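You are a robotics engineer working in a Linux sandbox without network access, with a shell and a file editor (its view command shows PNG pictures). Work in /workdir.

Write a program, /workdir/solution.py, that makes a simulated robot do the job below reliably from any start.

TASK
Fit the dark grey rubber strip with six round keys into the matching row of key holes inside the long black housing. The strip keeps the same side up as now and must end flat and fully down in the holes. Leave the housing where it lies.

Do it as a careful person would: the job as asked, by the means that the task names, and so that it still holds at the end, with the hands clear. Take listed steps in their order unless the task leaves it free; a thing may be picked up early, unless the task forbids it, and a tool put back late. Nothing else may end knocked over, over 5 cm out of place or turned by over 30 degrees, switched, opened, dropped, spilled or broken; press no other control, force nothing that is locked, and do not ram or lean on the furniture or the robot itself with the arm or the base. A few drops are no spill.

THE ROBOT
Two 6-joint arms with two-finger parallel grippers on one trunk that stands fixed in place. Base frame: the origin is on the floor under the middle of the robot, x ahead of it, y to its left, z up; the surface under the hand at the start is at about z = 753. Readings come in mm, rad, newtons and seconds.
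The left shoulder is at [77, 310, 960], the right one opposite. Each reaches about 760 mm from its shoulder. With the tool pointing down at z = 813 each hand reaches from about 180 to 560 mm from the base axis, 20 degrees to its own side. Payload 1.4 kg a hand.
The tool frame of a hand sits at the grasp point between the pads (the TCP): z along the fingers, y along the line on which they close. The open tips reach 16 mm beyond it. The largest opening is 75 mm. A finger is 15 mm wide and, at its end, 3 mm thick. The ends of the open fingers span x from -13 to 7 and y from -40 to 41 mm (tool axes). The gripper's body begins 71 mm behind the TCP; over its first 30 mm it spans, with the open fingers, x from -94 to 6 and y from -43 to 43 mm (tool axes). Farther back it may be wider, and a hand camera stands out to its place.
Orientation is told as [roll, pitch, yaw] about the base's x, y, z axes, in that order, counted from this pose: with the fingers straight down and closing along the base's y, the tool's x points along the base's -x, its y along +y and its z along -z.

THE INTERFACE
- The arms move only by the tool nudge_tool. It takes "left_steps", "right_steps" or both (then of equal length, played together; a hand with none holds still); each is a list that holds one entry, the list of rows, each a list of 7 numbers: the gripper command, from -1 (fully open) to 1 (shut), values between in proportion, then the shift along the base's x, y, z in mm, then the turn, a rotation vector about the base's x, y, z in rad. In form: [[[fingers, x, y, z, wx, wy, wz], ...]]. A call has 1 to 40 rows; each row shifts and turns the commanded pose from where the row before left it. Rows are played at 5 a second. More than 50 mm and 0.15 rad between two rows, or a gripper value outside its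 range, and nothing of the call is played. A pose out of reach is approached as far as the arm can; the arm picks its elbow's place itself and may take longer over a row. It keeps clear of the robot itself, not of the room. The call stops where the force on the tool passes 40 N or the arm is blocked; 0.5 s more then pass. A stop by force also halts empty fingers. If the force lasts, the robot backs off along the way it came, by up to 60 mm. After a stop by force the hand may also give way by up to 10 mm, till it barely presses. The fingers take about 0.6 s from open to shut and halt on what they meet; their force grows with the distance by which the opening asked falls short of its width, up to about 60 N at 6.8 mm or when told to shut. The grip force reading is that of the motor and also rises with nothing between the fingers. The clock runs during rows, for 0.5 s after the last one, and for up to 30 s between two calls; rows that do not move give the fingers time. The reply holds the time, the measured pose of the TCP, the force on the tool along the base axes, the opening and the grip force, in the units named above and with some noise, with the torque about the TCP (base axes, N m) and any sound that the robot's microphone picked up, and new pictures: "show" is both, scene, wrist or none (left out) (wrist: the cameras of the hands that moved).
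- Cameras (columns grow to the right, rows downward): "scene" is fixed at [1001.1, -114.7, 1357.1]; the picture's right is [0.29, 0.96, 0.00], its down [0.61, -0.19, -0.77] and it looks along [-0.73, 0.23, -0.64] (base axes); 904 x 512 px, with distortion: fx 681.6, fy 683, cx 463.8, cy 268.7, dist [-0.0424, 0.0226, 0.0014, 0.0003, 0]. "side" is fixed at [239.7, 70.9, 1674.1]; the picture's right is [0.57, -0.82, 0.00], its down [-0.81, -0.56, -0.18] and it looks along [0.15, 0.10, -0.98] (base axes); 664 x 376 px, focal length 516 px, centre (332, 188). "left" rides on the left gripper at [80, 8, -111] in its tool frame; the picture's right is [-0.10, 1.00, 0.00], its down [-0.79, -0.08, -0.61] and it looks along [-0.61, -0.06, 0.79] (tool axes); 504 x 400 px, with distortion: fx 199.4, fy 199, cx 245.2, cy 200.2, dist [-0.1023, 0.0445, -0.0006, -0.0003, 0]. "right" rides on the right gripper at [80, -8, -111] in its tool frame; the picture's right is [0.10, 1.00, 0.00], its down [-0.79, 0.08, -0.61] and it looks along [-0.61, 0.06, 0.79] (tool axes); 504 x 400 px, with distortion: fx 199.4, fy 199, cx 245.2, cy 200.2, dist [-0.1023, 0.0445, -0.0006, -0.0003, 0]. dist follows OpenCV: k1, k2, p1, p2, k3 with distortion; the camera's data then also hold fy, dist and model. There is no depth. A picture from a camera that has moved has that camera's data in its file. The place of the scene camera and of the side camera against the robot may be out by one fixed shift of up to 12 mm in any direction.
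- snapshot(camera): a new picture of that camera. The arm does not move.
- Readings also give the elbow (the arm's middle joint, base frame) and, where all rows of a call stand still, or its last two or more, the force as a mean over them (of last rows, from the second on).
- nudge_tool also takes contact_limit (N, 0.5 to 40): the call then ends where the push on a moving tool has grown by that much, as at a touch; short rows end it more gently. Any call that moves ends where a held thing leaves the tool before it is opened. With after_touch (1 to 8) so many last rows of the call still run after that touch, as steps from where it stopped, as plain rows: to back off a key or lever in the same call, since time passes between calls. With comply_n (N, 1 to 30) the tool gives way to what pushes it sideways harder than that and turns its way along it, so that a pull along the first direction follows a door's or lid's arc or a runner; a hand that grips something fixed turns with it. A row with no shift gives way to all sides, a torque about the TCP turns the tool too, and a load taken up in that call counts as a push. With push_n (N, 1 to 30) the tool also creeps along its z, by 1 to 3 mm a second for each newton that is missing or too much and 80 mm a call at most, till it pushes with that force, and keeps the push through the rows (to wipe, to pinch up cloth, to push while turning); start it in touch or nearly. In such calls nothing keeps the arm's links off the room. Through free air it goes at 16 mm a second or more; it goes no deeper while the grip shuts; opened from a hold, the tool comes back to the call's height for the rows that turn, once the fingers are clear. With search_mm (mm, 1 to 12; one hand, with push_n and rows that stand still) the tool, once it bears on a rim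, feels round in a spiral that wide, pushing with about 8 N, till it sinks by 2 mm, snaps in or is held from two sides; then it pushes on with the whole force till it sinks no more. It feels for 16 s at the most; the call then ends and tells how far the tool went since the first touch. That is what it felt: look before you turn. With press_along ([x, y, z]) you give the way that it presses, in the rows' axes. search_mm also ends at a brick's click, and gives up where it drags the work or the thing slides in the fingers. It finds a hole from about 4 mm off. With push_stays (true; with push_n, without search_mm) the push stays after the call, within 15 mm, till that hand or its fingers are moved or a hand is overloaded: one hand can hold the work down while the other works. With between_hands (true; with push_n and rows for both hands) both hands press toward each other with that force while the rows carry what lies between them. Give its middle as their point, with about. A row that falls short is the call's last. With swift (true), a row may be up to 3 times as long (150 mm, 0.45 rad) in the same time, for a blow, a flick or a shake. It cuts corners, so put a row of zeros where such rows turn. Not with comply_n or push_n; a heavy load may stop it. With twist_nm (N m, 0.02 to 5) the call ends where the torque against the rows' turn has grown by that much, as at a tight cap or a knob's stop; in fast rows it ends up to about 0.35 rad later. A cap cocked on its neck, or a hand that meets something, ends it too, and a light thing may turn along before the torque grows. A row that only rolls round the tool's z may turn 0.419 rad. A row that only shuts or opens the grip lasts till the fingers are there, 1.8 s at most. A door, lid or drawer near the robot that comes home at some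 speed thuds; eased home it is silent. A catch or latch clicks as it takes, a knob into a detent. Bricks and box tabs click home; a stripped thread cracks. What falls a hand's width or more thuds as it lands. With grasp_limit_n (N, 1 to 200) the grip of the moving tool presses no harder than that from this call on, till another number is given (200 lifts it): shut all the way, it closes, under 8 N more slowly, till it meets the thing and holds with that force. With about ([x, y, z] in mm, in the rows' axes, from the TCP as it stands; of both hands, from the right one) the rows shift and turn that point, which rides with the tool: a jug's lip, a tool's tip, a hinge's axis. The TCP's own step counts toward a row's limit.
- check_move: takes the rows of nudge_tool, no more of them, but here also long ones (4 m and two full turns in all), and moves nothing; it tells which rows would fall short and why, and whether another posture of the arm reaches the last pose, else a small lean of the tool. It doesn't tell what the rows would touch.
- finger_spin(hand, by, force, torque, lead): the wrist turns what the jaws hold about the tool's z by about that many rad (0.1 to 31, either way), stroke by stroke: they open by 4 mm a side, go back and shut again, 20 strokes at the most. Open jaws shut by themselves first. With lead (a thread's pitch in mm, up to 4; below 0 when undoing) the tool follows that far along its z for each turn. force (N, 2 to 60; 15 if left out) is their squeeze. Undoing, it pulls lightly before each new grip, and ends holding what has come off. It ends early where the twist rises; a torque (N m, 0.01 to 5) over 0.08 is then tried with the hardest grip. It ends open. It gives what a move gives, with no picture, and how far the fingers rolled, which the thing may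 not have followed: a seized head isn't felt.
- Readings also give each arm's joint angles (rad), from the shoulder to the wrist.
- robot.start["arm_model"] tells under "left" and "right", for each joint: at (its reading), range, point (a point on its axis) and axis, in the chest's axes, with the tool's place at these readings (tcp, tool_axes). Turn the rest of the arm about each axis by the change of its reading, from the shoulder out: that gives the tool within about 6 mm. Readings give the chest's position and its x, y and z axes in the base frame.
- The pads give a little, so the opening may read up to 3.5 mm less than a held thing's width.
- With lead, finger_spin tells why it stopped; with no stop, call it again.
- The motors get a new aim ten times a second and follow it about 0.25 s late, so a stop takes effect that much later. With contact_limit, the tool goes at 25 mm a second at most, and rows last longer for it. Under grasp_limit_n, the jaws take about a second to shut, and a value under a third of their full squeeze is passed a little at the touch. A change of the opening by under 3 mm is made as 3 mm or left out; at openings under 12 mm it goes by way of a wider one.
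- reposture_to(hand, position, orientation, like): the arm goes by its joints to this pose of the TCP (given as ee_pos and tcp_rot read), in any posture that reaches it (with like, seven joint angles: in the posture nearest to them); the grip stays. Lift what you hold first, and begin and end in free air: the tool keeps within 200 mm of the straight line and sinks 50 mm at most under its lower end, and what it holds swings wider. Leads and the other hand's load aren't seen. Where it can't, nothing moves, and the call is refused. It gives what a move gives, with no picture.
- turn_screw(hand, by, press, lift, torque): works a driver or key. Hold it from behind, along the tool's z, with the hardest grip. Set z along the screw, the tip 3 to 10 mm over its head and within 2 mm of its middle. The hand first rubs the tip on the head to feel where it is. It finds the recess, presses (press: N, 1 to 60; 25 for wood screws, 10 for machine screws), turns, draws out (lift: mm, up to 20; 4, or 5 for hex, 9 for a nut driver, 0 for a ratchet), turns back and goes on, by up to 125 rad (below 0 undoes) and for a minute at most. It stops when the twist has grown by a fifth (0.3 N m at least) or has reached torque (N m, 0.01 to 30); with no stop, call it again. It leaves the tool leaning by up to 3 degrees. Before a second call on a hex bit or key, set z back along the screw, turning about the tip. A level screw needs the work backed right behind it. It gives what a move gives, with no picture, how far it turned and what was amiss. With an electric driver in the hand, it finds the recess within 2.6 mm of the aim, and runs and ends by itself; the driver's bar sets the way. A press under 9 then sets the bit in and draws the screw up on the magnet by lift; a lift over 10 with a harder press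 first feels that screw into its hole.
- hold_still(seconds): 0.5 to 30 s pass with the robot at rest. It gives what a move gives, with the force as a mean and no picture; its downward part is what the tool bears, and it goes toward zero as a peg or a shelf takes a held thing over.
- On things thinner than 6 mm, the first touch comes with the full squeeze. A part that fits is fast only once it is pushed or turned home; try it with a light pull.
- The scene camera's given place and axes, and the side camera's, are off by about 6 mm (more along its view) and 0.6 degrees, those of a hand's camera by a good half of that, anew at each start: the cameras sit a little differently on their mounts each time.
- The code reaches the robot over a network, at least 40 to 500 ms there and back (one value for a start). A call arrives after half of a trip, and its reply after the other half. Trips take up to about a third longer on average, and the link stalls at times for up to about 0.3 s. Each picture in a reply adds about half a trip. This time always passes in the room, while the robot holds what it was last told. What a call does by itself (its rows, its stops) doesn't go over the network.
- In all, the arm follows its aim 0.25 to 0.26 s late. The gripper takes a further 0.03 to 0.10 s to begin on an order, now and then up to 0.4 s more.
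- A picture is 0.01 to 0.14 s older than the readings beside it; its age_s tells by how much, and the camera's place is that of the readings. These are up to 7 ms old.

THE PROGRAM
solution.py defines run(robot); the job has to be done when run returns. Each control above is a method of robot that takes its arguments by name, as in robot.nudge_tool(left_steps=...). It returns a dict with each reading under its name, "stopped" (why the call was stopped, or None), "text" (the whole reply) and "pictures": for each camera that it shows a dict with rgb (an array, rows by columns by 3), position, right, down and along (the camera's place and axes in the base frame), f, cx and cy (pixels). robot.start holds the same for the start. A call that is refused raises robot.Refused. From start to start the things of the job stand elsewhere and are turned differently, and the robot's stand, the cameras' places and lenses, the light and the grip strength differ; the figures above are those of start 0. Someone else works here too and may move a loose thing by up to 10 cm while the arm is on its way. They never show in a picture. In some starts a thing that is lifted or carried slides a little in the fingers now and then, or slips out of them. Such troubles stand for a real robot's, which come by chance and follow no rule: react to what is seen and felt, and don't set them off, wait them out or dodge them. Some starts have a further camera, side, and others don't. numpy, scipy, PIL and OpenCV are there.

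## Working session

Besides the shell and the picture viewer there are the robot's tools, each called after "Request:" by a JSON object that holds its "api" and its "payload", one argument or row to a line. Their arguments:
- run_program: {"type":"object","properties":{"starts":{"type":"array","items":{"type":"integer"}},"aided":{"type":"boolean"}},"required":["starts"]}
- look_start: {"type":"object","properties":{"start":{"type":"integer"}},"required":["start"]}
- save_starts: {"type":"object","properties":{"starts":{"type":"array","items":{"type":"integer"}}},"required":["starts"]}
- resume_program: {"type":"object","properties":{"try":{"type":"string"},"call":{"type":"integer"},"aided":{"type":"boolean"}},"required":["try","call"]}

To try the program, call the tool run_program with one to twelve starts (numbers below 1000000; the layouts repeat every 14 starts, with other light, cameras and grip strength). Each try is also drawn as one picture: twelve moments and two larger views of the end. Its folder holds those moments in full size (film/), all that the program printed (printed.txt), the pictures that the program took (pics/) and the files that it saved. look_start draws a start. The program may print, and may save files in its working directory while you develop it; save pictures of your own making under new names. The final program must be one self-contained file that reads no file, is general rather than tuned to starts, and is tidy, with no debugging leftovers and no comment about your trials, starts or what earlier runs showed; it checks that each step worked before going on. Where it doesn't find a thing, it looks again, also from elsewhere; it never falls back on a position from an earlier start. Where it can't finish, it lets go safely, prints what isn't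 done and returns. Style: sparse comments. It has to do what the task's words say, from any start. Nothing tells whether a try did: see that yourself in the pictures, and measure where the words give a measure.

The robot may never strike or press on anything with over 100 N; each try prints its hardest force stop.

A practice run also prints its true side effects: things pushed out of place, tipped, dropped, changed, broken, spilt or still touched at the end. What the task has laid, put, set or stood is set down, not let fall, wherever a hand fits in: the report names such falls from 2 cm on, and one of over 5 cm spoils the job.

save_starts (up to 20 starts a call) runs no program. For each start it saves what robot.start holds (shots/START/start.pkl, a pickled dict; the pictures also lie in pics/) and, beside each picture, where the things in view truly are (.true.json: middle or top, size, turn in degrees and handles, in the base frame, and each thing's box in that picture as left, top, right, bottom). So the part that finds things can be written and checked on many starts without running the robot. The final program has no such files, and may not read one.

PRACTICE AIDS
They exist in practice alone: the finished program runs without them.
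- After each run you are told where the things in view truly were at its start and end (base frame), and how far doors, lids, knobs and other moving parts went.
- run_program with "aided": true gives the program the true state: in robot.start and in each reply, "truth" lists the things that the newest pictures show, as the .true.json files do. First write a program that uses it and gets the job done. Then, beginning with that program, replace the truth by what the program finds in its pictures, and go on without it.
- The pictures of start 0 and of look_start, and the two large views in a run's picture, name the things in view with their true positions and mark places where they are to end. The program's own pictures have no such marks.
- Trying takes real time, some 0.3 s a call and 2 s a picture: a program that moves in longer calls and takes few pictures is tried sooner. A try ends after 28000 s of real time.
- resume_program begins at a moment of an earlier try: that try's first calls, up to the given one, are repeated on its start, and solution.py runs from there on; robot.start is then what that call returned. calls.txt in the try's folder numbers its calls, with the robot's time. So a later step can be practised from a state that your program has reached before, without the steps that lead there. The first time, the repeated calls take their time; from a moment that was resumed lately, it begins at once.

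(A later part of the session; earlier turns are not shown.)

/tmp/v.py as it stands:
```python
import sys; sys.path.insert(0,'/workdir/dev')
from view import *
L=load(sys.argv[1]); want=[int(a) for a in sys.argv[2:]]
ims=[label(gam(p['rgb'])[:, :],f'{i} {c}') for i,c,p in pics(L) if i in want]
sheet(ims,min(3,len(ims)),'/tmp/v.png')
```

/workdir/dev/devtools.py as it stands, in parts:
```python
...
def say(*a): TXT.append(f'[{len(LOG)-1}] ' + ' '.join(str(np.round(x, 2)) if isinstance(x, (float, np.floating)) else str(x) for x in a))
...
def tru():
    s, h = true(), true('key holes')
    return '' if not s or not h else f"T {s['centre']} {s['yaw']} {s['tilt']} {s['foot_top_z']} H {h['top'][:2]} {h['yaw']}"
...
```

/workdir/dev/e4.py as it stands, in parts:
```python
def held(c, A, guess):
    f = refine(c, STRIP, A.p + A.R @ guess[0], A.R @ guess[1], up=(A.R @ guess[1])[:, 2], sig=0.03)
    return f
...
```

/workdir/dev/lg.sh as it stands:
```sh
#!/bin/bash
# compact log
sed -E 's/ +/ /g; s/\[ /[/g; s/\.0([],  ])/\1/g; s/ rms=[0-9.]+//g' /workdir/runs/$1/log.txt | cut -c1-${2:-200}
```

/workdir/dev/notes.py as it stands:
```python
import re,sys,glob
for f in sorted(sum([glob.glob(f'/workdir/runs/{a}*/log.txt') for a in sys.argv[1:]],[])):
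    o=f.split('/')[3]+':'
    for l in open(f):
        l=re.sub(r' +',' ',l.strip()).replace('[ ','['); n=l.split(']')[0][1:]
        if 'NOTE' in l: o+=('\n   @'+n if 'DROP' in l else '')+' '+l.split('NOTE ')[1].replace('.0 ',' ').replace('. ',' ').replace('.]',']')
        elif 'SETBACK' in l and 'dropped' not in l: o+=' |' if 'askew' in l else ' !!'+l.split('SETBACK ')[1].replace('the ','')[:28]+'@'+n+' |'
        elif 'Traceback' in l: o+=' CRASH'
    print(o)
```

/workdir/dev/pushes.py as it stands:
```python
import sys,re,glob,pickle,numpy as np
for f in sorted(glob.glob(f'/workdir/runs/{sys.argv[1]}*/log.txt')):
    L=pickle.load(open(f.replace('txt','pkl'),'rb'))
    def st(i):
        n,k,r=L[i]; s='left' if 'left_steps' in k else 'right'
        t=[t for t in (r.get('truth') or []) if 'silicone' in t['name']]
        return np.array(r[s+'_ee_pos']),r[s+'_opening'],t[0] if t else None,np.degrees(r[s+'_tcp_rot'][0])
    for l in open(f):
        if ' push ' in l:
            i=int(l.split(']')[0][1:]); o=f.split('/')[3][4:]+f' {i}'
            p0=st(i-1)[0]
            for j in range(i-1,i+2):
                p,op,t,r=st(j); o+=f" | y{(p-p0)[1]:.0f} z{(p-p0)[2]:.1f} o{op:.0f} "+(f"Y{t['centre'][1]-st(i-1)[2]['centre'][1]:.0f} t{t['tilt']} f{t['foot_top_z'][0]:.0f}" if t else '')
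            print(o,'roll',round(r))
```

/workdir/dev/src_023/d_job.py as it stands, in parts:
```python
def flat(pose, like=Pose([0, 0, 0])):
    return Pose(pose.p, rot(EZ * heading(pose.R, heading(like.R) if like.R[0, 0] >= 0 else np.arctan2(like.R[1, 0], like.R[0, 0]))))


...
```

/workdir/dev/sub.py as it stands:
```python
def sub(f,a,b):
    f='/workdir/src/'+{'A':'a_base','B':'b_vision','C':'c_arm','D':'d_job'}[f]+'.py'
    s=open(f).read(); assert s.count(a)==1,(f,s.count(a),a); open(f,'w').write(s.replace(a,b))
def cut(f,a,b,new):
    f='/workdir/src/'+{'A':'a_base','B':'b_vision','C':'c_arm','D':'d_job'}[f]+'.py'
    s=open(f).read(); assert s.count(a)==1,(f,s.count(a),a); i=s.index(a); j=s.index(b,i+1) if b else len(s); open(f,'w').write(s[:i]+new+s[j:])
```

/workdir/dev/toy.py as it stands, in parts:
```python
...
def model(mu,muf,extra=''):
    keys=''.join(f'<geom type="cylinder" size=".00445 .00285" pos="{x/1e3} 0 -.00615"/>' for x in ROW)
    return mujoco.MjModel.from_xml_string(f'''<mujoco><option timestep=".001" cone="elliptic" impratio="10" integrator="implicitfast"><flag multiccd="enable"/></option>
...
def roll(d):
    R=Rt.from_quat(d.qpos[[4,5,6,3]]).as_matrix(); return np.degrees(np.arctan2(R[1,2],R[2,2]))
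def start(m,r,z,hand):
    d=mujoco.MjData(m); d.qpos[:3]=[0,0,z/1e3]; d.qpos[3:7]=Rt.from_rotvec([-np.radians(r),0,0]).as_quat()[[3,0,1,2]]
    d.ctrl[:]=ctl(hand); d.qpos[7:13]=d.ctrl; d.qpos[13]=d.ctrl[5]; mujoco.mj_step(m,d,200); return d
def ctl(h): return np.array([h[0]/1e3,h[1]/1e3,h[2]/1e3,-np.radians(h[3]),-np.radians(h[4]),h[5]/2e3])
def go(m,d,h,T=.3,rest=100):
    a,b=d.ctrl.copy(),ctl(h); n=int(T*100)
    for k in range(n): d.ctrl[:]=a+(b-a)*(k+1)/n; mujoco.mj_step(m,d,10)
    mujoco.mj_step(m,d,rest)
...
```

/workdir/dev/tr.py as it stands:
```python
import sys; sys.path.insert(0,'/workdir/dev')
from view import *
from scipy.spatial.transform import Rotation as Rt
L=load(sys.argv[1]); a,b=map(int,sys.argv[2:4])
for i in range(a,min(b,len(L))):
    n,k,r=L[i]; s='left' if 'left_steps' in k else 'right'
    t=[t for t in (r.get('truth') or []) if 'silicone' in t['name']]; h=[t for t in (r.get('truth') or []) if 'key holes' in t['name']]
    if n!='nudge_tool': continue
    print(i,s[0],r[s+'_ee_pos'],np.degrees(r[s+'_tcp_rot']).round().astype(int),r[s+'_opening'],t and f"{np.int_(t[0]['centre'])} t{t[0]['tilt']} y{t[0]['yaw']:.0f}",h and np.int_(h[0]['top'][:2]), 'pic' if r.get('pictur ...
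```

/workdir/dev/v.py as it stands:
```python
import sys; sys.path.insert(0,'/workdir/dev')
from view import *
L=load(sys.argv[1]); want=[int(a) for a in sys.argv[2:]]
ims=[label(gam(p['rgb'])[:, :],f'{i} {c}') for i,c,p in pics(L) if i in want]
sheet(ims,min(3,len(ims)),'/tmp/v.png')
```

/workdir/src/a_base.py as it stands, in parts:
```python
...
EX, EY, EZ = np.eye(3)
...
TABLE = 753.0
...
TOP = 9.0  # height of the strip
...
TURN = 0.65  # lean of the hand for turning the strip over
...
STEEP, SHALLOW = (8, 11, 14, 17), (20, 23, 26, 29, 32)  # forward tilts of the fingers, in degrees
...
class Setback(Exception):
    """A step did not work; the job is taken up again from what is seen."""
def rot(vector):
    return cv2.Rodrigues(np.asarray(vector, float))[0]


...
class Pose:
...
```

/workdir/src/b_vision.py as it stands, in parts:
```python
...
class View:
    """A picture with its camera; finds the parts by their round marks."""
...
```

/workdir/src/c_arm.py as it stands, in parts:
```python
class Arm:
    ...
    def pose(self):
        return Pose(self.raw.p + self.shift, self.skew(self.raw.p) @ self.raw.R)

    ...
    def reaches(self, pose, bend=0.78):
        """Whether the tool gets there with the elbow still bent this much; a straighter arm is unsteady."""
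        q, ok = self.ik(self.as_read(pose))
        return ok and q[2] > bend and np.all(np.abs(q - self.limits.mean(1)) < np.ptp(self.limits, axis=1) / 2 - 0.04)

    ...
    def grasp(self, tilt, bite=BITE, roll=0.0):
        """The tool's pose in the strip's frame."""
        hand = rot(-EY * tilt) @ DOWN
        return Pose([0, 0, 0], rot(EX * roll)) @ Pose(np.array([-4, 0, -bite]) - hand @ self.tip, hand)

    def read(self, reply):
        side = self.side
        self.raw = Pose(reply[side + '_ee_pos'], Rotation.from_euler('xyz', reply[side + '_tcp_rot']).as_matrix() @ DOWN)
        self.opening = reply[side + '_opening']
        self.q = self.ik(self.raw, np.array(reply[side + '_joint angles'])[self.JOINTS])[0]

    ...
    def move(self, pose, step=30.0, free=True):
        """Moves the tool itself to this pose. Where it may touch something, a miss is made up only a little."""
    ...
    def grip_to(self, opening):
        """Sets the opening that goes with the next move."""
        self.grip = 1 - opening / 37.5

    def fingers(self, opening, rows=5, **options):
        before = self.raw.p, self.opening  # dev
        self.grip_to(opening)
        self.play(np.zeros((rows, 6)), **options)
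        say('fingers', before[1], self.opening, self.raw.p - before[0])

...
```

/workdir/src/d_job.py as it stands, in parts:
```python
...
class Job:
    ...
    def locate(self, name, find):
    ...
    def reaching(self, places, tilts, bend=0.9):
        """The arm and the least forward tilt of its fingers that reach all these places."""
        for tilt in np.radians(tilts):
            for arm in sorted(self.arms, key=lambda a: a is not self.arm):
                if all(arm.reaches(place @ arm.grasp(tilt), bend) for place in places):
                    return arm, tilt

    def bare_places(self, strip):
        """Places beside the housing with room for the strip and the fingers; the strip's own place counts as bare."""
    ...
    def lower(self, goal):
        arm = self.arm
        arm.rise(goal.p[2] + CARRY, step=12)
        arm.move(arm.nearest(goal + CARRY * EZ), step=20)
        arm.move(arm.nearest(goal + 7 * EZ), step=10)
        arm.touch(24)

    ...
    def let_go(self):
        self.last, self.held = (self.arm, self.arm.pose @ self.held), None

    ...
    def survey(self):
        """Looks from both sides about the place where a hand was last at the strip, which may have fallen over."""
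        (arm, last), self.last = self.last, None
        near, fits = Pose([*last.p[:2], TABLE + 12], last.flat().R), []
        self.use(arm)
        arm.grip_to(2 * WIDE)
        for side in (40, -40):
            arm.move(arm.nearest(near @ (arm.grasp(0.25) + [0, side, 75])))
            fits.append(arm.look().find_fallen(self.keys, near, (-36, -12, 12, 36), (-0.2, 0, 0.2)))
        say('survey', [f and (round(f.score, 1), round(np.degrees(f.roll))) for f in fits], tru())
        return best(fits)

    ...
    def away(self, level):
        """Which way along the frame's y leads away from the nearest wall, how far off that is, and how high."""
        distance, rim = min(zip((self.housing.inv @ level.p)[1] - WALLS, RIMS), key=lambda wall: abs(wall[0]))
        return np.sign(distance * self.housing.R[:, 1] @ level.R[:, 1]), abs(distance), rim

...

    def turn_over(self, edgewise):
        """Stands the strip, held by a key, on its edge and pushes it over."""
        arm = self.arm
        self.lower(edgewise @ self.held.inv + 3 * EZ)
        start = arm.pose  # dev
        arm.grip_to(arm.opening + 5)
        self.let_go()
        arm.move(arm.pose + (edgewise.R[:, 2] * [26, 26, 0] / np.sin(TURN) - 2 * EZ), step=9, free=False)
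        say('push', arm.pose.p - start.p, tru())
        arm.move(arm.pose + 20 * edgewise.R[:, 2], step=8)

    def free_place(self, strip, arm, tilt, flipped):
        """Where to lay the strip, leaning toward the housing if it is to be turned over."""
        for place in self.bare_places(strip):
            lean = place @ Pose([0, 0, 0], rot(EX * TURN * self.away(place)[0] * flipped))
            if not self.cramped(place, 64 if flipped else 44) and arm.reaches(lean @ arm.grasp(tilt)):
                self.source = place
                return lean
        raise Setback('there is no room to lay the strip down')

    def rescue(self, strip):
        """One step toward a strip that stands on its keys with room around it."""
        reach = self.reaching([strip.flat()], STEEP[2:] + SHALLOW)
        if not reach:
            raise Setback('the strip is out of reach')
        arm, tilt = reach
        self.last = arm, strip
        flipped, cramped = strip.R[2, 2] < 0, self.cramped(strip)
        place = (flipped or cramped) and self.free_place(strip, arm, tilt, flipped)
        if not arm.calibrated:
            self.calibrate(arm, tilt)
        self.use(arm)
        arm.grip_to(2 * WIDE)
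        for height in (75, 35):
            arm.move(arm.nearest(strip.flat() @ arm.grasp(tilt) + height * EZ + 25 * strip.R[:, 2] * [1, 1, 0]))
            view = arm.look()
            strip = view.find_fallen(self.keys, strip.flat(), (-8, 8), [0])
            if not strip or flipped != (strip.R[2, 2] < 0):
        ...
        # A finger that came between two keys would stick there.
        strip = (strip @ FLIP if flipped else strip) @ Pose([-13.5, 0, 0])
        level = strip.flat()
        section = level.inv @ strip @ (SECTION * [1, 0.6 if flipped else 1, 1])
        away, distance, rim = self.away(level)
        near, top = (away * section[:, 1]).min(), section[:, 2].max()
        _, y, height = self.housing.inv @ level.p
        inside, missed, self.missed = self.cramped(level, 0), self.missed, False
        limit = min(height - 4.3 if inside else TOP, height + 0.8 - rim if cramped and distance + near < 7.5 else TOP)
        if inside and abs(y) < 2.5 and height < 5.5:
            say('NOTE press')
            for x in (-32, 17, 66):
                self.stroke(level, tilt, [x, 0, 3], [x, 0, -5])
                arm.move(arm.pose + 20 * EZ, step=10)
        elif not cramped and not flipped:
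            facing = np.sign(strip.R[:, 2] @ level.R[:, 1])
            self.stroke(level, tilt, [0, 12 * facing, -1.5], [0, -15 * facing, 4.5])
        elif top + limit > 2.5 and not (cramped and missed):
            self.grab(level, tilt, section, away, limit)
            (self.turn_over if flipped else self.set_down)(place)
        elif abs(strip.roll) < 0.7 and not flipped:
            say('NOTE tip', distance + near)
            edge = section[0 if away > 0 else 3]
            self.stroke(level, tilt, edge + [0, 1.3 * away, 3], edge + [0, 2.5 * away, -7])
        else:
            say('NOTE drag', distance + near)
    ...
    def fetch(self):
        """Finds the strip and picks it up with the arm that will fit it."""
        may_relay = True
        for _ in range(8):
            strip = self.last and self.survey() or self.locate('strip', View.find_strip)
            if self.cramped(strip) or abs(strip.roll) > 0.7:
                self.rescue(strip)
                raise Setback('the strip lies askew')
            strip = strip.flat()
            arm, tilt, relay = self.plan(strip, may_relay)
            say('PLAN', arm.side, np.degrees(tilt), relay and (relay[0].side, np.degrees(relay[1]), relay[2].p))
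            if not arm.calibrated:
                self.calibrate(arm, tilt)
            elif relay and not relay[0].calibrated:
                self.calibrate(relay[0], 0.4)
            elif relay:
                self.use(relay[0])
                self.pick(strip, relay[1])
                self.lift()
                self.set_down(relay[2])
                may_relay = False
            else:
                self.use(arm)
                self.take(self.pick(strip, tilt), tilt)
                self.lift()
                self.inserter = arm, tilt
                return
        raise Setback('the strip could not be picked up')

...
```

Request:
{"api": "run_program", "payload": {
  "starts": [63,64,69,61],
  "aided": true
}}

```text
start 63: the program ran to its end; ended at 1130 s after 754 calls; force stops 0; side effects: none; picture: runs/038_start63/film.png
truly, at the start (base frame, mm): silicone key strip middle [477.0, -11.0, 757.0], turned -142.0 degrees; key holes top [420.0, -88.0, 755.0], turned 0.0 degrees; inspection stamp middle [350.0, 135.0, 792.0], turned 0.0 degrees; lot card middle [316.0, -300.0, 761.0], turned -90.0 degrees; ink pad middle [485.0, 142.0, 761.0], turned -90.0 degrees; key strip tray middle [440.0, -300.0, 771.0], turned -92.0 degrees; panel housing middle [420.0, -109.0, 768.0], turned 0.0 degrees; circuit board middle [364.0, -457.0, 793.0], turned -135.0 degrees; circuit board middle [411.0, -446.0, 765.0], turned -149.0 degrees; circuit board middle [379.0, -449.0, 766.0], turned -105.0 degrees; circuit board middle [423.0, -454.0, 784.0], turned -115.0 degrees; circuit board middle [366.0, -476.0, 783.0], turned -93.0 degrees; circuit board middle [446.0, -451.0, 772.0], turned 94.0 degrees; circuit board middle [393.0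, -499.0, 774.0], turned -126.0 degrees; circuit board middle [499.0, -446.0, 771.0], turned -84.0 degrees; tester mains plug middle [645.0, 188.0, 819.0], turned 0.0 degrees
truly, at the end (base frame, mm): silicone key strip middle [392.0, -52.0, 757.0], turned 178.0 degrees; key holes top [422.0, -76.0, 755.0], turned -3.0 degrees; circuit board middle [364.0, -457.0, 793.0], turned -135.0 degrees; circuit board middle [366.0, -476.0, 783.0], turned -93.0 degrees; circuit board middle [379.0, -449.0, 766.0], turned -105.0 degrees; lot card middle [316.0, -300.0, 761.0], turned -90.0 degrees; circuit board middle [411.0, -446.0, 765.0], turned -149.0 degrees; circuit board middle [423.0, -454.0, 784.0], turned -115.0 degrees; circuit board middle [393.0, -499.0, 774.0], turned -126.0 degrees; circuit board middle [402.0, -523.0, 776.0], turned -39.0 degrees; circuit board middle [446.0, -451.0, 772.0], turned 94.0 degrees; circuit board middle [428.0, -519.0, 774.0], turned -139.0 degrees; key strip tray middle [440.0, -300.0, 771.0], turned -92.0 degrees; circuit board middle [451.0, -525.0, 776.0], turned -115.0 degrees; circuit board middle [478.0, -526.0, 777.0], turned -142.0 degrees; circuit board middle [499.0, -446.0, 771.0], turned -84.0 degrees
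truly, parts that move: tester lid turns from 0 (shut) to 100 (open) degrees: -0 at the start, -0 to -0 on the way, -0 at the end

start 64: the program ran to its end; ended at 751 s after 452 calls; force stops 0; side effects: none; picture: runs/038_start64/film.png
truly, at the start (base frame, mm): silicone key strip middle [471.0, 68.0, 757.0], turned 28.0 degrees; key holes top [433.0, -50.0, 755.0], turned 9.0 degrees; inspection stamp middle [400.0, 185.0, 792.0], turned 0.0 degrees; lot card middle [366.0, -250.0, 761.0], turned -90.0 degrees; panel housing middle [436.0, -71.0, 768.0], turned 9.0 degrees; key strip tray middle [490.0, -250.0, 771.0], turned -92.0 degrees; ink pad middle [535.0, 192.0, 761.0], turned -90.0 degrees; circuit board middle [414.0, -407.0, 793.0], turned -135.0 degrees; circuit board middle [461.0, -396.0, 765.0], turned -149.0 degrees; circuit board middle [429.0, -399.0, 766.0], turned -105.0 degrees; circuit board middle [473.0, -404.0, 784.0], turned -115.0 degrees; circuit board middle [416.0, -426.0, 783.0], turned -93.0 degrees; circuit board middle [496.0, -401.0, 772.0], turned 94.0 degrees; circuit board middle [443.0, -449.0, 774.0], turned -126.0 degrees; circuit board middle [549.0, -396.0, 771.0], turned -84.0 degrees; tester mains plug middle [695.0, 238.0, 819.0], turned 0.0 degrees
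truly, at the end (base frame, mm): silicone key strip middle [470.0, 32.0, 757.0], turned 8.0 degrees; key holes top [433.0, -50.0, 755.0], turned 9.0 degrees; circuit board middle [414.0, -407.0, 793.0], turned -135.0 degrees; circuit board middle [416.0, -426.0, 783.0], turned -93.0 degrees; circuit board middle [429.0, -399.0, 766.0], turned -105.0 degrees; circuit board middle [443.0, -449.0, 774.0], turned -126.0 degrees; lot card middle [366.0, -250.0, 761.0], turned -90.0 degrees; circuit board middle [461.0, -396.0, 765.0], turned -149.0 degrees; circuit board middle [473.0, -404.0, 784.0], turned -115.0 degrees; circuit board middle [478.0, -469.0, 774.0], turned -139.0 degrees; circuit board middle [496.0, -401.0, 772.0], turned 94.0 degrees; inspection stamp middle [400.0, 185.0, 792.0], turned 0.0 degrees; circuit board middle [501.0, -475.0, 776.0], turned -115.0 degrees; circuit board middle [528.0, -476.0, 777.0], turned -142.0 degrees; key strip tray middle [490.0, -250.0, 771.0], turned -92.0 degrees; circuit board middle [549.0, -396.0, 771.0], turned -84.0 degrees
CRASH

start 69: the program ran to its end; ended at 642 s after 348 calls; force stops 0; side effects: none; picture: runs/038_start69/film.png
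truly, at the start (base frame, mm): silicone key strip middle [329.0, 129.0, 757.0], turned 134.0 degrees; key holes top [405.0, -16.0, 755.0], turned -177.0 degrees; inspection stamp middle [350.0, 235.0, 792.0], turned 0.0 degrees; panel housing middle [404.0, 5.0, 768.0], turned -177.0 degrees; lot card middle [316.0, -200.0, 761.0], turned -90.0 degrees; ink pad middle [485.0, 242.0, 761.0], turned -90.0 degrees; key strip tray middle [440.0, -200.0, 771.0], turned -92.0 degrees; circuit board middle [364.0, -357.0, 793.0], turned -135.0 degrees; tester mains plug middle [645.0, 288.0, 819.0], turned 0.0 degrees; circuit board middle [380.0, -349.0, 766.0], turned -105.0 degrees; circuit board middle [411.0, -346.0, 765.0], turned -149.0 degrees; circuit board middle [366.0, -376.0, 783.0], turned -93.0 degrees; circuit board middle [423.0, -354.0, 784.0], turned -115.0 degrees; circuit board middle [446.0, -351.0, 772.0], turned 94.0 degrees; circuit board middle [393.0, -399.0, 774.0], turned -126.0 degrees; green tested bin middle [650.0, 70.0, 783.0], turned -91.0 degrees
truly, at the end (base frame, mm): silicone key strip middle [413.0, -62.0, 757.0], turned -179.0 degrees; key holes top [405.0, -16.0, 755.0], turned -177.0 degrees; circuit board middle [364.0, -357.0, 793.0], turned -135.0 degrees; circuit board middle [366.0, -376.0, 783.0], turned -93.0 degrees; circuit board middle [393.0, -399.0, 774.0], turned -126.0 degrees; circuit board middle [380.0, -349.0, 766.0], turned -105.0 degrees; circuit board middle [402.0, -423.0, 776.0], turned -39.0 degrees; circuit board middle [423.0, -354.0, 784.0], turned -115.0 degrees; circuit board middle [428.0, -419.0, 774.0], turned -139.0 degrees; circuit board middle [411.0, -346.0, 765.0], turned -149.0 degrees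; inspection stamp middle [350.0, 235.0, 792.0], turned 0.0 degrees; circuit board middle [451.0, -425.0, 776.0], turned -115.0 degrees; circuit board middle [446.0, -351.0, 772.0], turned 94.0 degrees; circuit board middle [478.0, -426.0, 777.0], turned -142.0 degrees; lot card middle [316.0, -200.0, 761.0], turned -90.0 degrees; circuit board middle [499.0, -346.0, 771.0], turned -84.0 degrees

start 61: the program ran to its end; ended at 631 s after 352 calls; force stops 0; side effects: none; picture: runs/038_start61/film.png
truly, at the start (base frame, mm): silicone key strip middle [428.0, 99.0, 757.0], turned 132.0 degrees; key holes top [499.0, -22.0, 755.0], turned 2.0 degrees; lot card middle [416.0, -250.0, 761.0], turned -90.0 degrees; inspection stamp middle [450.0, 185.0, 792.0], turned 0.0 degrees; panel housing middle [500.0, -43.0, 768.0], turned 2.0 degrees; key strip tray middle [540.0, -250.0, 771.0], turned -92.0 degrees; ink pad middle [585.0, 192.0, 761.0], turned -90.0 degrees; circuit board middle [464.0, -407.0, 793.0], turned -135.0 degrees; circuit board middle [479.0, -399.0, 766.0], turned -105.0 degrees; circuit board middle [511.0, -396.0, 765.0], turned -149.0 degrees; circuit board middle [466.0, -426.0, 783.0], turned -93.0 degrees; circuit board middle [523.0, -404.0, 784.0], turned -115.0 degrees; circuit board middle [546.0, -401.0, 772.0], turned 94.0 degrees; circuit board middle [599.0, -396.0, 771.0], turned -84.0 degrees
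truly, at the end (base frame, mm): silicone key strip middle [523.0, -148.0, 757.0], turned -176.0 degrees; key holes top [499.0, -22.0, 755.0], turned 2.0 degrees; circuit board middle [464.0, -407.0, 793.0], turned -135.0 degrees; circuit board middle [466.0, -426.0, 783.0], turned -93.0 degrees; circuit board middle [479.0, -399.0, 766.0], turned -105.0 degrees; lot card middle [416.0, -250.0, 761.0], turned -90.0 degrees; circuit board middle [493.0, -449.0, 774.0], turned -126.0 degrees; circuit board middle [511.0, -396.0, 765.0], turned -149.0 degrees; circuit board middle [523.0, -404.0, 784.0], turned -115.0 degrees; circuit board middle [528.0, -469.0, 774.0], turned -139.0 degrees; inspection stamp middle [450.0, 185.0, 792.0], turned 0.0 degrees; circuit board middle [546.0, -401.0, 772.0], turned 94.0 degrees; circuit board middle [551.0, -475.0, 776.0], turned -115.0 degrees; circuit board middle [578.0, -476.0, 777.0], turned -142.0 degrees; key strip tray middle [540.0, -250.0, 771.0], turned -92.0 degrees; circuit board middle [599.0, -396.0, 771.0], turned -84.0 degrees
```

```bash
cd /workdir; python dev/notes.py 038 | fold -w 220; python dev/pushes.py 038
```

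```text
038_start61: !!strip is not where it was se@29 |
   @118 DROP 25 [-9 45 2] t180 y-1 h0 rescue -180 [-10 45 -11] opening 8.1 -> [20 -127 2] t180 y2 h0 | !!strip was not found@183 | !!strip was not found@207 | !!strip was not found@231 | !!strip was not found@255 | !!str
ip was not found@279 | !!strip was not found@303 | !!strip was not found@327 | !!strip was not found@351 |
038_start63:
   @44 DROP 24 [-3 45 2] t180 y0 h0 rescue 180 [-3 47 -10] opening 15.0 -> [13 86 2] t180 y-1 h0 | rescue -180 [15 85 -10] opening 15.2 -> [11 88 2] t180 y-1 h0 | rescue 180 [15 86 -11] opening 7.8 -> [9 73 4] t58 y1 h0 
| rescue -57 [11 75 1] -> [10 67 2] t0 y1 h0 |
   @236 DROP 20 [0 23 4] t58 y0 h0 rescue -57 [1 28 -1] opening 1.1 -> [0 24 5] t67 y0 h12 !!fingers did not get strip al@261 | !!housing is not where it was @264 | rescue -57 [1 26 -0] drag 3.78 -> [0 39 2] t180 y0 h12 
| rescue 180 [2 39 -11] opening 12.2 -> [12 87 2] t180 y1 h12 | rescue -180 [14 87 -11] opening 15.0 -> [11 88 2] t180 y-1 h12 | rescue 180 [14 88 -10] opening 7.8 -> [9 72 4] t58 y1 h12 | rescue -57 [11 74 -0] -> [10 66
 2] t0 y1 h12 |
   @484 DROP 22 [-17 20 4] t29 y0 h12 rescue -29 [-18 24 1] tip 1.5 -> [-17 20 4] t32 y0 h12 | rescue -57 [-17 26 -0] opening 7.8 -> [-18 20 1] t47 y0 h16 !!housing is not where it was @531 | rescue 180 [-30 21 -11] drag
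 4.81 -> [-31 22 2] t180 y-2 h12 | rescue 180 [-29 21 -11] drag 5.36 -> [-31 22 2] t180 y-3 h12 | rescue 180 [-31 23 -11] drag 5.62 -> [-31 22 2] t180 y-3 h12 | rescue -180 [-31 24 -11] drag 6.13 -> [-31 23 2] t180 y-3 h
12 | rescue 180 [-31 24 -10] drag 6.4 -> [-31 23 2] t180 y-3 h12 | rescue 180 [-31 23 -11] drag 6.88 -> [-31 24 2] t180 y-3 h12 | rescue -180 [-30 25 -12] opening 16.9 -> [-32 23 4] t180 y0 h12 !!fingers did not get stri
p al@752 |
038_start64: !!right arm was stopped@95 |
   @134 DROP 21 [-11 39 2] t180 y0 h0 rescue 180 [-11 42 -11] opening 7.6 -> [16 67 2] t0 y0 h0 |
   @247 DROP -61 [-19 -63 3] t4 y0 h0 rescue -0 [-18 -63 -1] tip 1.06 -> [-18 -63 2] t0 y0 h0 | rescue -0 [-17 -63 -2] tip 0.96 -> [-19 -66 4] t58 y1 h0 | rescue 57 [-17 -71 -3] drag 5.92 -> [-18 -70 6] t91 y1 h0 | rescu
e -0 [-18 -64 -1] tip 1.36 -> [-19 -66 4] t58 y0 h0 | rescue 57 [-17 -70 -2] drag 5.84 -> [-18 -82 2] t180 y0 h0 | rescue 180 [-17 -83 -12] opening 8.0 -> [13 90 2] t180 y-1 h0 | rescue 180 [46 78 -10] opening 0.0 -> [49
 75 2] t180 y-1 h0 !!fingers did not get strip al@440 | CRASH CRASH SEATED'); break ->', where())
038_start69:
   @46 DROP 24 [-9 46 2] t180 y1 h0 rescue 180 [-9 47 -9] opening 11.8 -> [-9 43 2] t180 y-2 h0 !!left arm was stopped@74 | rescue 180 [-7 45 -9] opening 7.7 -> [-15 -119 6] t139 y-1 h0 !!a pose is out of reach@106 | res
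cue 180 [-15 -127 -11] opening 7.7 -> [-16 -110 4] t58 y1 h0 | rescue -57 [-16 -115 -1] -> [-15 -104 2] t0 y1 h0 | !!left arm was stopped@216 | rescue 0 [-13 22 1] tip 2.19 -> [-12 27 4] t58 y-1 h0 | rescue 57 [-8 30 2] 
opening 2.3 -> [-7 40 4] t58 y0 h0 | rescue 57 [-7 45 1] -> [-7 34 2] t0 y0 h0 | rescue -0 [-6 36 1] opening 15.3 -> [-6 46 2] t0 y-2 h0 |
start61 149 | y0 z0.0 o8 Y0 t141 f753 | y24 z-0.2 o13 Y-5 t180 f753 | y35 z15.1 o13 Y-5 t180 f753 roll -49
start63 80 | y0 z0.0 o15 Y0 t147 f753 | y-21 z1.7 o20 Y4 t180 f753 | y-33 z19.1 o20 Y4 t180 f753 roll 32
start63 118 | y0 z0.0 o15 Y0 t148 f753 | y-21 z2.0 o20 Y4 t180 f753 | y-32 z18.2 o20 Y4 t180 f753 roll 31
start63 162 | y0 z0.0 o8 Y0 t148 f753 | y-22 z0.3 o13 Y-11 t69 f751 | y-33 z18.0 o13 Y-12 t58 f750 roll 32
start63 335 | y0 z0.0 o8 Y0 t155 f753 | y-24 z-0.6 o13 Y3 t180 f753 | y-35 z17.2 o13 Y3 t180 f753 roll 31
start63 372 | y0 z0.0 o15 Y0 t147 f753 | y-21 z1.7 o20 Y4 t180 f753 | y-32 z19.5 o20 Y4 t180 f753 roll 32
start63 412 | y0 z0.0 o8 Y0 t148 f753 | y-21 z0.6 o13 Y-12 t71 f751 | y-32 z16.1 o13 Y-13 t58 f750 roll 32
start64 175 | y0 z0.0 o8 Y0 t150 f753 | y-23 z1.7 o13 Y-11 t73 f751 | y-33 z20.8 o13 Y-18 t0 f753 roll 33
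start64 414 | y0 z0.0 o8 Y0 t142 f753 | y-25 z-1.2 o13 Y5 t180 f753 | y-38 z15.4 o13 Y5 t180 f753 roll 45
start69 147 | y0 z0.0 o8 Y0 t146 f753 | y-23 z-0.5 o13 Y-12 t60 f750 | y-35 z14.6 o13 Y-12 t58 f750 roll 33
```

```bash
cd /workdir/dev; cat > toy6.py <<'E'
from toy import *
import itertools, multiprocessing as mp
def one(a):
    (depth,dl,press,mu,muf,ex),(mode,lean,pre,ln,dz)=a
    m=model(mu,muf); m.dof_frictionloss[6:9]=2.5; m.dof_armature[6:9]=2; m.actuator_forcerange[5]=[-24,24]
    h=[-17.5+ex,0,9-depth,0,14,15]; d=start(m,180,0,h); m.dof_frictionloss[6:9]=2.5
    h[5]=0; go(m,d,h); h[2]+=20; go(m,d,h); h[3]=lean+dl; go(m,d,h,.5)
    for k in range(60):
        h[2]-=.5; go(m,d,h,.03,20)
        if any(0 in (c.geom1,c.geom2) for c in d.contact): break
    h[2]-=press+1.7; go(m,d,h,.2); r0=roll(d)
    if mode=='soft': m.actuator_forcerange[5]=[-pre*2,pre*2]
    else:
        h[1]+=pre; go(m,d,h,.2,1 if mode=='mid' else 200); h[5]=12.8; d.ctrl[5]=ctl(h)[5]
    h[1]+=ln; h[2]+=dz; go(m,d,h,.6); h[5]=13; h[1]+=12; h[2]+=16; go(m,d,h,.4,400)
    r=abs(roll(d)); return 'U' if r<15 else 'S' if r<80 else 'e' if r<100 else '.'
if __name__=='__main__':
    rng=np.random.default_rng(0)
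    cases=[(rng.uniform(2.3,5),rng.uniform(-5,4),rng.uniform(0,5),*[(1,1),(.8,1.),(1.3,1.3),(1,1.5)][k%4],rng.normal()*1.5) for k in range(32)]
    cases.sort()
    with mp.Pool() as p:
        for par in eval(sys.argv[1]) if (sys:=__import__('sys')) else 0:
            res=''.join(p.map(one,[(x,par) for x in cases])); print(par,res,sum(c in 'US' for c in res),flush=True)
E
time python toy6.py "[(m,l,p,26-(p if m!='soft' else 0),-2) for l in (37,25) for m,p in (('stop',0),('mid',3),('mid',8),('stop',8),('soft',2),('soft',5),('soft',12))]"
```

```text
('stop', 37, 0, 26, -2) e.e.S.SS.SSSS.SS.SSSSSSSSSSSSSSS 24
('mid', 37, 3, 23, -2) e.e.S.Se.SSSS.SS.SSSSSSSSSSSSSSS 23
('mid', 37, 8, 18, -2) e.e.S..S.SSSSSSSSSSSSSSSSSSSSSSS 25
('stop', 37, 8, 18, -2) SSSSSSSSSSSSSSSSSSSSSSSSSSSSSSSS 32
('soft', 37, 2, 26, -2) SSSSUSSUSSSUSSSSSUUSSSSSSUSUUSUU 32
('soft', 37, 5, 26, -2) SSSSUSSSSSUSSSSSSUUUSUUSUSSSUSSU 32
('soft', 37, 12, 26, -2) SSSSUSSSSSUS..SSSSUSSUU.SSSSS... 26
('stop', 25, 0, 26, -2) ....S.....S.S..S...SSSS.S.S..S.. 11
('mid', 25, 3, 23, -2) ....S.....S.S..S..SSSSSSS.SS.S.. 14
('mid', 25, 8, 18, -2) ..S.S..S.SS.SSSSS.SSSSSSSSSSSS.. 22
('stop', 25, 8, 18, -2) S.S.S.SSSSS.SeSSS.SSSSSSSSSSSS.. 24
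('soft', 25, 2, 26, -2) U.UUUUU.USS.USUUU.UU.UUSUSUUUU.. 25
('soft', 25, 5, 26, -2) SSSSUSSUSSU.SSSSS.UUUUUSU.UUSU.. 27
('soft', 25, 12, 26, -2) S.SSUSSUS.U....SS.eUUUU.S.S..... 17
real	0m27.533s
user	0m53.280s
sys	0m0.111s
```

```bash
cd /workdir; grep -A30 Traceback runs/038_start64/log.txt | grep -vE "^\s+[~^]+$" | tail -8 | cut -c1-200; dev/lg.sh 038_start61 170 | grep -E "survey"; dev/lg.sh 038_start64 170 | grep -E "survey" | tail -2; python dev/tr.py 038_start61 154 159;  python dev/v.py 038_start61 156 158 
```

```text
  File "solution.py", line 920, in attempt
    self.fetch()
  File "solution.py", line 890, in fetch
    self.rescue(strip)
  File "solution.py", line 970, in rescue
    self.arm.look(); say('NOTE ->', where())
AttributeError: 'NoneType' object has no attribute 'look'

[34] survey [(np.float32(5.7), 0), (np.float32(5.7), 0)] T [460, 62, 757] 132 0 [753, 762] H [499, -22] 2.0
[77] survey [(np.float32(5.7), 0), (np.float32(5.8), 0)] T [462, 30, 757] -178 0 [753, 762] H [499, -22] 2.0
[127] survey [(np.float32(5.3), 180), (np.float32(5.7), -180)] T [488, 23, 757] -179 180 [753, 762] H [499, -22] 2.0
[161] survey [None, None] T [523, -148, 757] -176 180 [753, 762] H [499, -22] 2.0
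[424] survey [(np.float32(5.5), -180), (np.float32(5.6), -180)] T [432, 41, 757] 8 180 [753, 762] H [433, -50] 9.0
[448] survey [(np.float32(5.5), 180), (np.float32(5.6), 180)] T [470, 32, 757] 8 180 [753, 762] H [433, -50] 9.0
154 r [498.4, -15.8, 826.0] [  2 -16   4] 33.5 [ 523 -148  757] t180 y-176 [499 -22] 
155 r [498.2, -15.5, 825.7] [  2 -16   4] 33.5 [ 523 -148  757] t180 y-176 [499 -22] pic
156 r [494.5, -19.1, 862.2] [  2 -16   4] 33.5 [ 523 -148  757] t180 y-176 [499 -22] 
157 r [275.0, -407.0, 985.1] [-1 -3  2] 33.5 [ 523 -148  757] t180 y-176 [499 -22] 
158 l [438.0, -47.2, 855.0] [ -3 -13   7] 66.0 [ 523 -148  757] t180 y-176 [499 -22] Traceback (most recent call last):
  File "/workdir/dev/v.py", line 5, in <module>
    sheet(ims,min(3,len(ims)),'/tmp/v.png')
    ~~~~~^^^^^^^^^^^^^^^^^^^^^^^^^^^^^^^^^^
  File "/workdir/dev/view.py", line 12, in sheet
    h=max(i.shape[0] for i in ims); w=max(i.shape[1] for i in ims)
ValueError: max() iterable argument is empty
```

View /tmp/v.png

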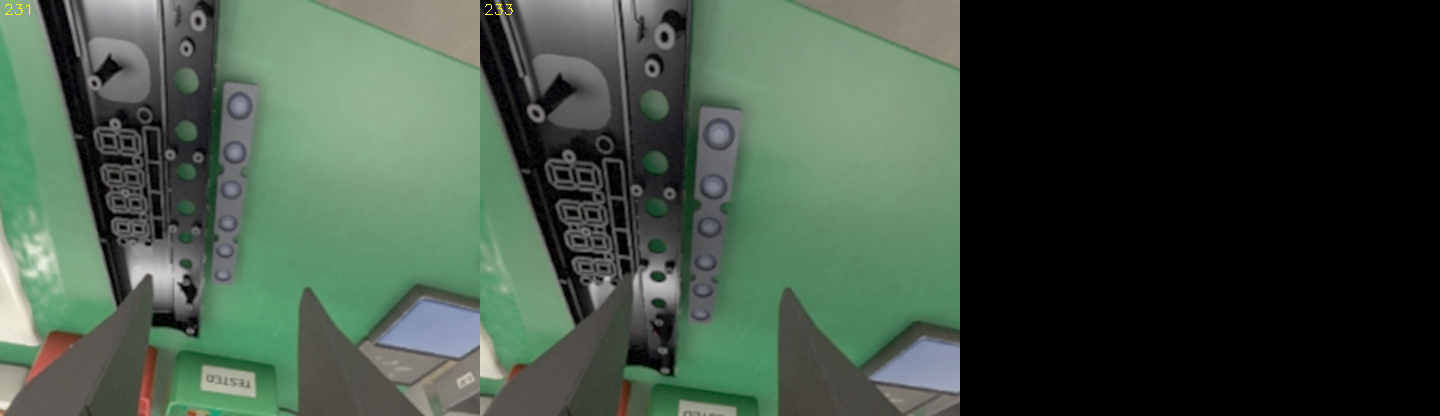

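```bash
cd /workdir/dev; python - <<'E'
s=open('toy6.py').read()
s=s.replace("    else:\n        h[1]+=pre;","    else:\n        if mode=='both': m.actuator_forcerange[5]=[-8,8]\n        h[1]+=pre;").replace("h[5]=12.8; d.ctrl[5]","h[5]=max(12.8,d.qpos[12]*2e3+4); m.actuator_forcerange[5]=[-24,24]; d.ctrl[5]")
open('toy6.py','w').write(s)
E
python toy6.py "[(m,l,p,26-p,-2) for l in (37,32) for m,p in (('both',5),('both',8),('both',11),('both',14),('both',20),('stop',6),('stop',11),('stop',14))]"
```

```text
('both', 37, 5, 21, -2) SSSSSSSSSSSSSSSSSSSSSSSSSSSSSSSS 32
('both', 37, 8, 18, -2) SSSSSSSSSSSSSSSSSSSSSSSSSSSSSSSS 32
('both', 37, 11, 15, -2) .SSSSSSSSSSSSSSSSSSSSSSSSSSSSSSS 31
('both', 37, 14, 12, -2) ...S..S.e..Se....S..SS...SeSS.SS 11
('both', 37, 20, 6, -2) S..SSSSS.S..SSSSS.S...SS..SS.... 17
('stop', 37, 6, 20, -2) S.S.SSSSeSSSSSSSSSSSSSSSSSSSSSSS 29
('stop', 37, 11, 15, -2) .SSSSSSSSSSSSSSSSSSSSSSSSSSSSSSS 31
('stop', 37, 14, 12, -2) .S.......SSSSSSSSSSSSeSSSSSSSSSS 23
('both', 32, 5, 21, -2) SSSSSSSSSSSSSSSSSSSSSSSSSSSSSSS. 31
('both', 32, 8, 18, -2) SSSSSSSSSSSSSSSSSSSSSSSSSSSSSSS. 31
('both', 32, 11, 15, -2) SSSSSSSSSSSSSSSSSSSSSSSSSSSSSSSS 32
('both', 32, 14, 12, -2) .SSSS.SSS.SS.SeSSSS.SSSSSSSSSSSS 26
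('both', 32, 20, 6, -2) .S...SS.SS..SS..S......S.S..S.S. 12
('stop', 32, 6, 20, -2) S.S.S.SSeSSSSSSSSSSSSSSSSSSSSSSS 28
('stop', 32, 11, 15, -2) S.SSSSSSSSSSSSSSSSSSSSSSSSSSSSSS 31
('stop', 32, 14, 12, -2) .SSSSSSSSSSSSSSSSSSSSSSSSSSSSSSS 31
```

```bash
cd /workdir/dev; python - <<'E'
from sub import *
cut('D',"    def turn_over(self","    def rescue(",'''    def turn_over(self, edgewise):
        """Stands the strip, held by a key, on its edge and pushes it over."""
        arm, forward = self.arm, edgewise.R[:, 2] * [1, 1, 0] / np.sin(TURN)
        self.lower(edgewise @ self.held.inv + 3 * EZ)
        start = arm.pose + -2.5 * EZ
        arm.fingers(0, grasp_limit_n=4)
        arm.move(start + 6 * forward, step=4, free=False)
        arm.grip_to(arm.opening + 4.5)
        self.let_go()
        arm.move(start + 26 * forward, step=7, free=False)
        say('push', arm.pose.p - start.p, tru())
        arm.move(arm.pose + 20 * edgewise.R[:, 2], step=8)

    def free_place(self, strip, arm, flipped):
        """The fingers' tilt and where to lay the strip, leaning toward the housing if it is to be turned over."""
        places = [Pose([*strip.p[:2], TABLE + TOP], strip.flat().R), *self.bare_places(strip)]
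        for tilt in np.radians(STEEP[2:] + SHALLOW):
            for place in places:
                lean = place @ Pose([0, 0, 0], rot(EX * TURN * self.away(place)[0] * flipped))
                reached = (arm.reaches(pose @ arm.grasp(tilt), 0.85) for pose in (strip.flat(), place, lean))
                if not self.cramped(place, 64 if flipped else 44) and all(reached):
                    self.source = place
                    return tilt, lean
        raise Setback('there is no room to lay the strip down')

''')
sub('D',"""        reach = self.reaching([strip.flat()], STEEP[2:] + SHALLOW)
        if not reach:
            raise Setback('the strip is out of reach')
        arm, tilt = reach
        self.last = arm, strip
        flipped, cramped = strip.R[2, 2] < 0, self.cramped(strip)
        place = (flipped or cramped) and self.free_place(strip, arm, tilt, flipped)
""","""        able = [arm for arm in self.arms if arm.reaches(strip.flat() @ arm.grasp(np.radians(SHALLOW[-1])), 0.85)]
        if not able:
            raise Setback('the strip is out of reach')
        arm = self.arm if self.arm in able else able[0]
        self.last = arm, strip
        flipped, cramped = strip.R[2, 2] < 0, self.cramped(strip)
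        tilt, place = self.free_place(strip, arm, flipped)
""")
sub('D',"elif top + limit > 2.5 and","elif limit + top / 2 > 2.5 and")
sub('D',"""        limit = min(height - 4.3 if inside else TOP, height + 0.8 - rim if cramped and distance + near < 7.5 else TOP)
""","""        limit = min(3.2 if flipped else TOP, height - 4.3 if inside else TOP,
                    height + 0.8 - rim if cramped and distance + near < 7.5 else TOP)
""")
sub('D',"(arm, last), self.last = self.last, None\n","arm, last = self.last\n")
sub('D',"""self.locate('strip', View.find_strip)
""","""self.locate('strip', View.find_strip)
            self.last = None
""")
E
sed -i 's/        self.arm.look(); say(.NOTE ->., where())/        self.arm and self.arm.look(); say("NOTE ->", where())/' x11.py; sed -i 's/range(i-1,i+2)/range(i-2,i+1)/; s/st(i-1)/st(i-2)/g' pushes.py; cd ..; dev/mk.sh src/d_job.py dev/x11.py
```

```text
(no output)
```

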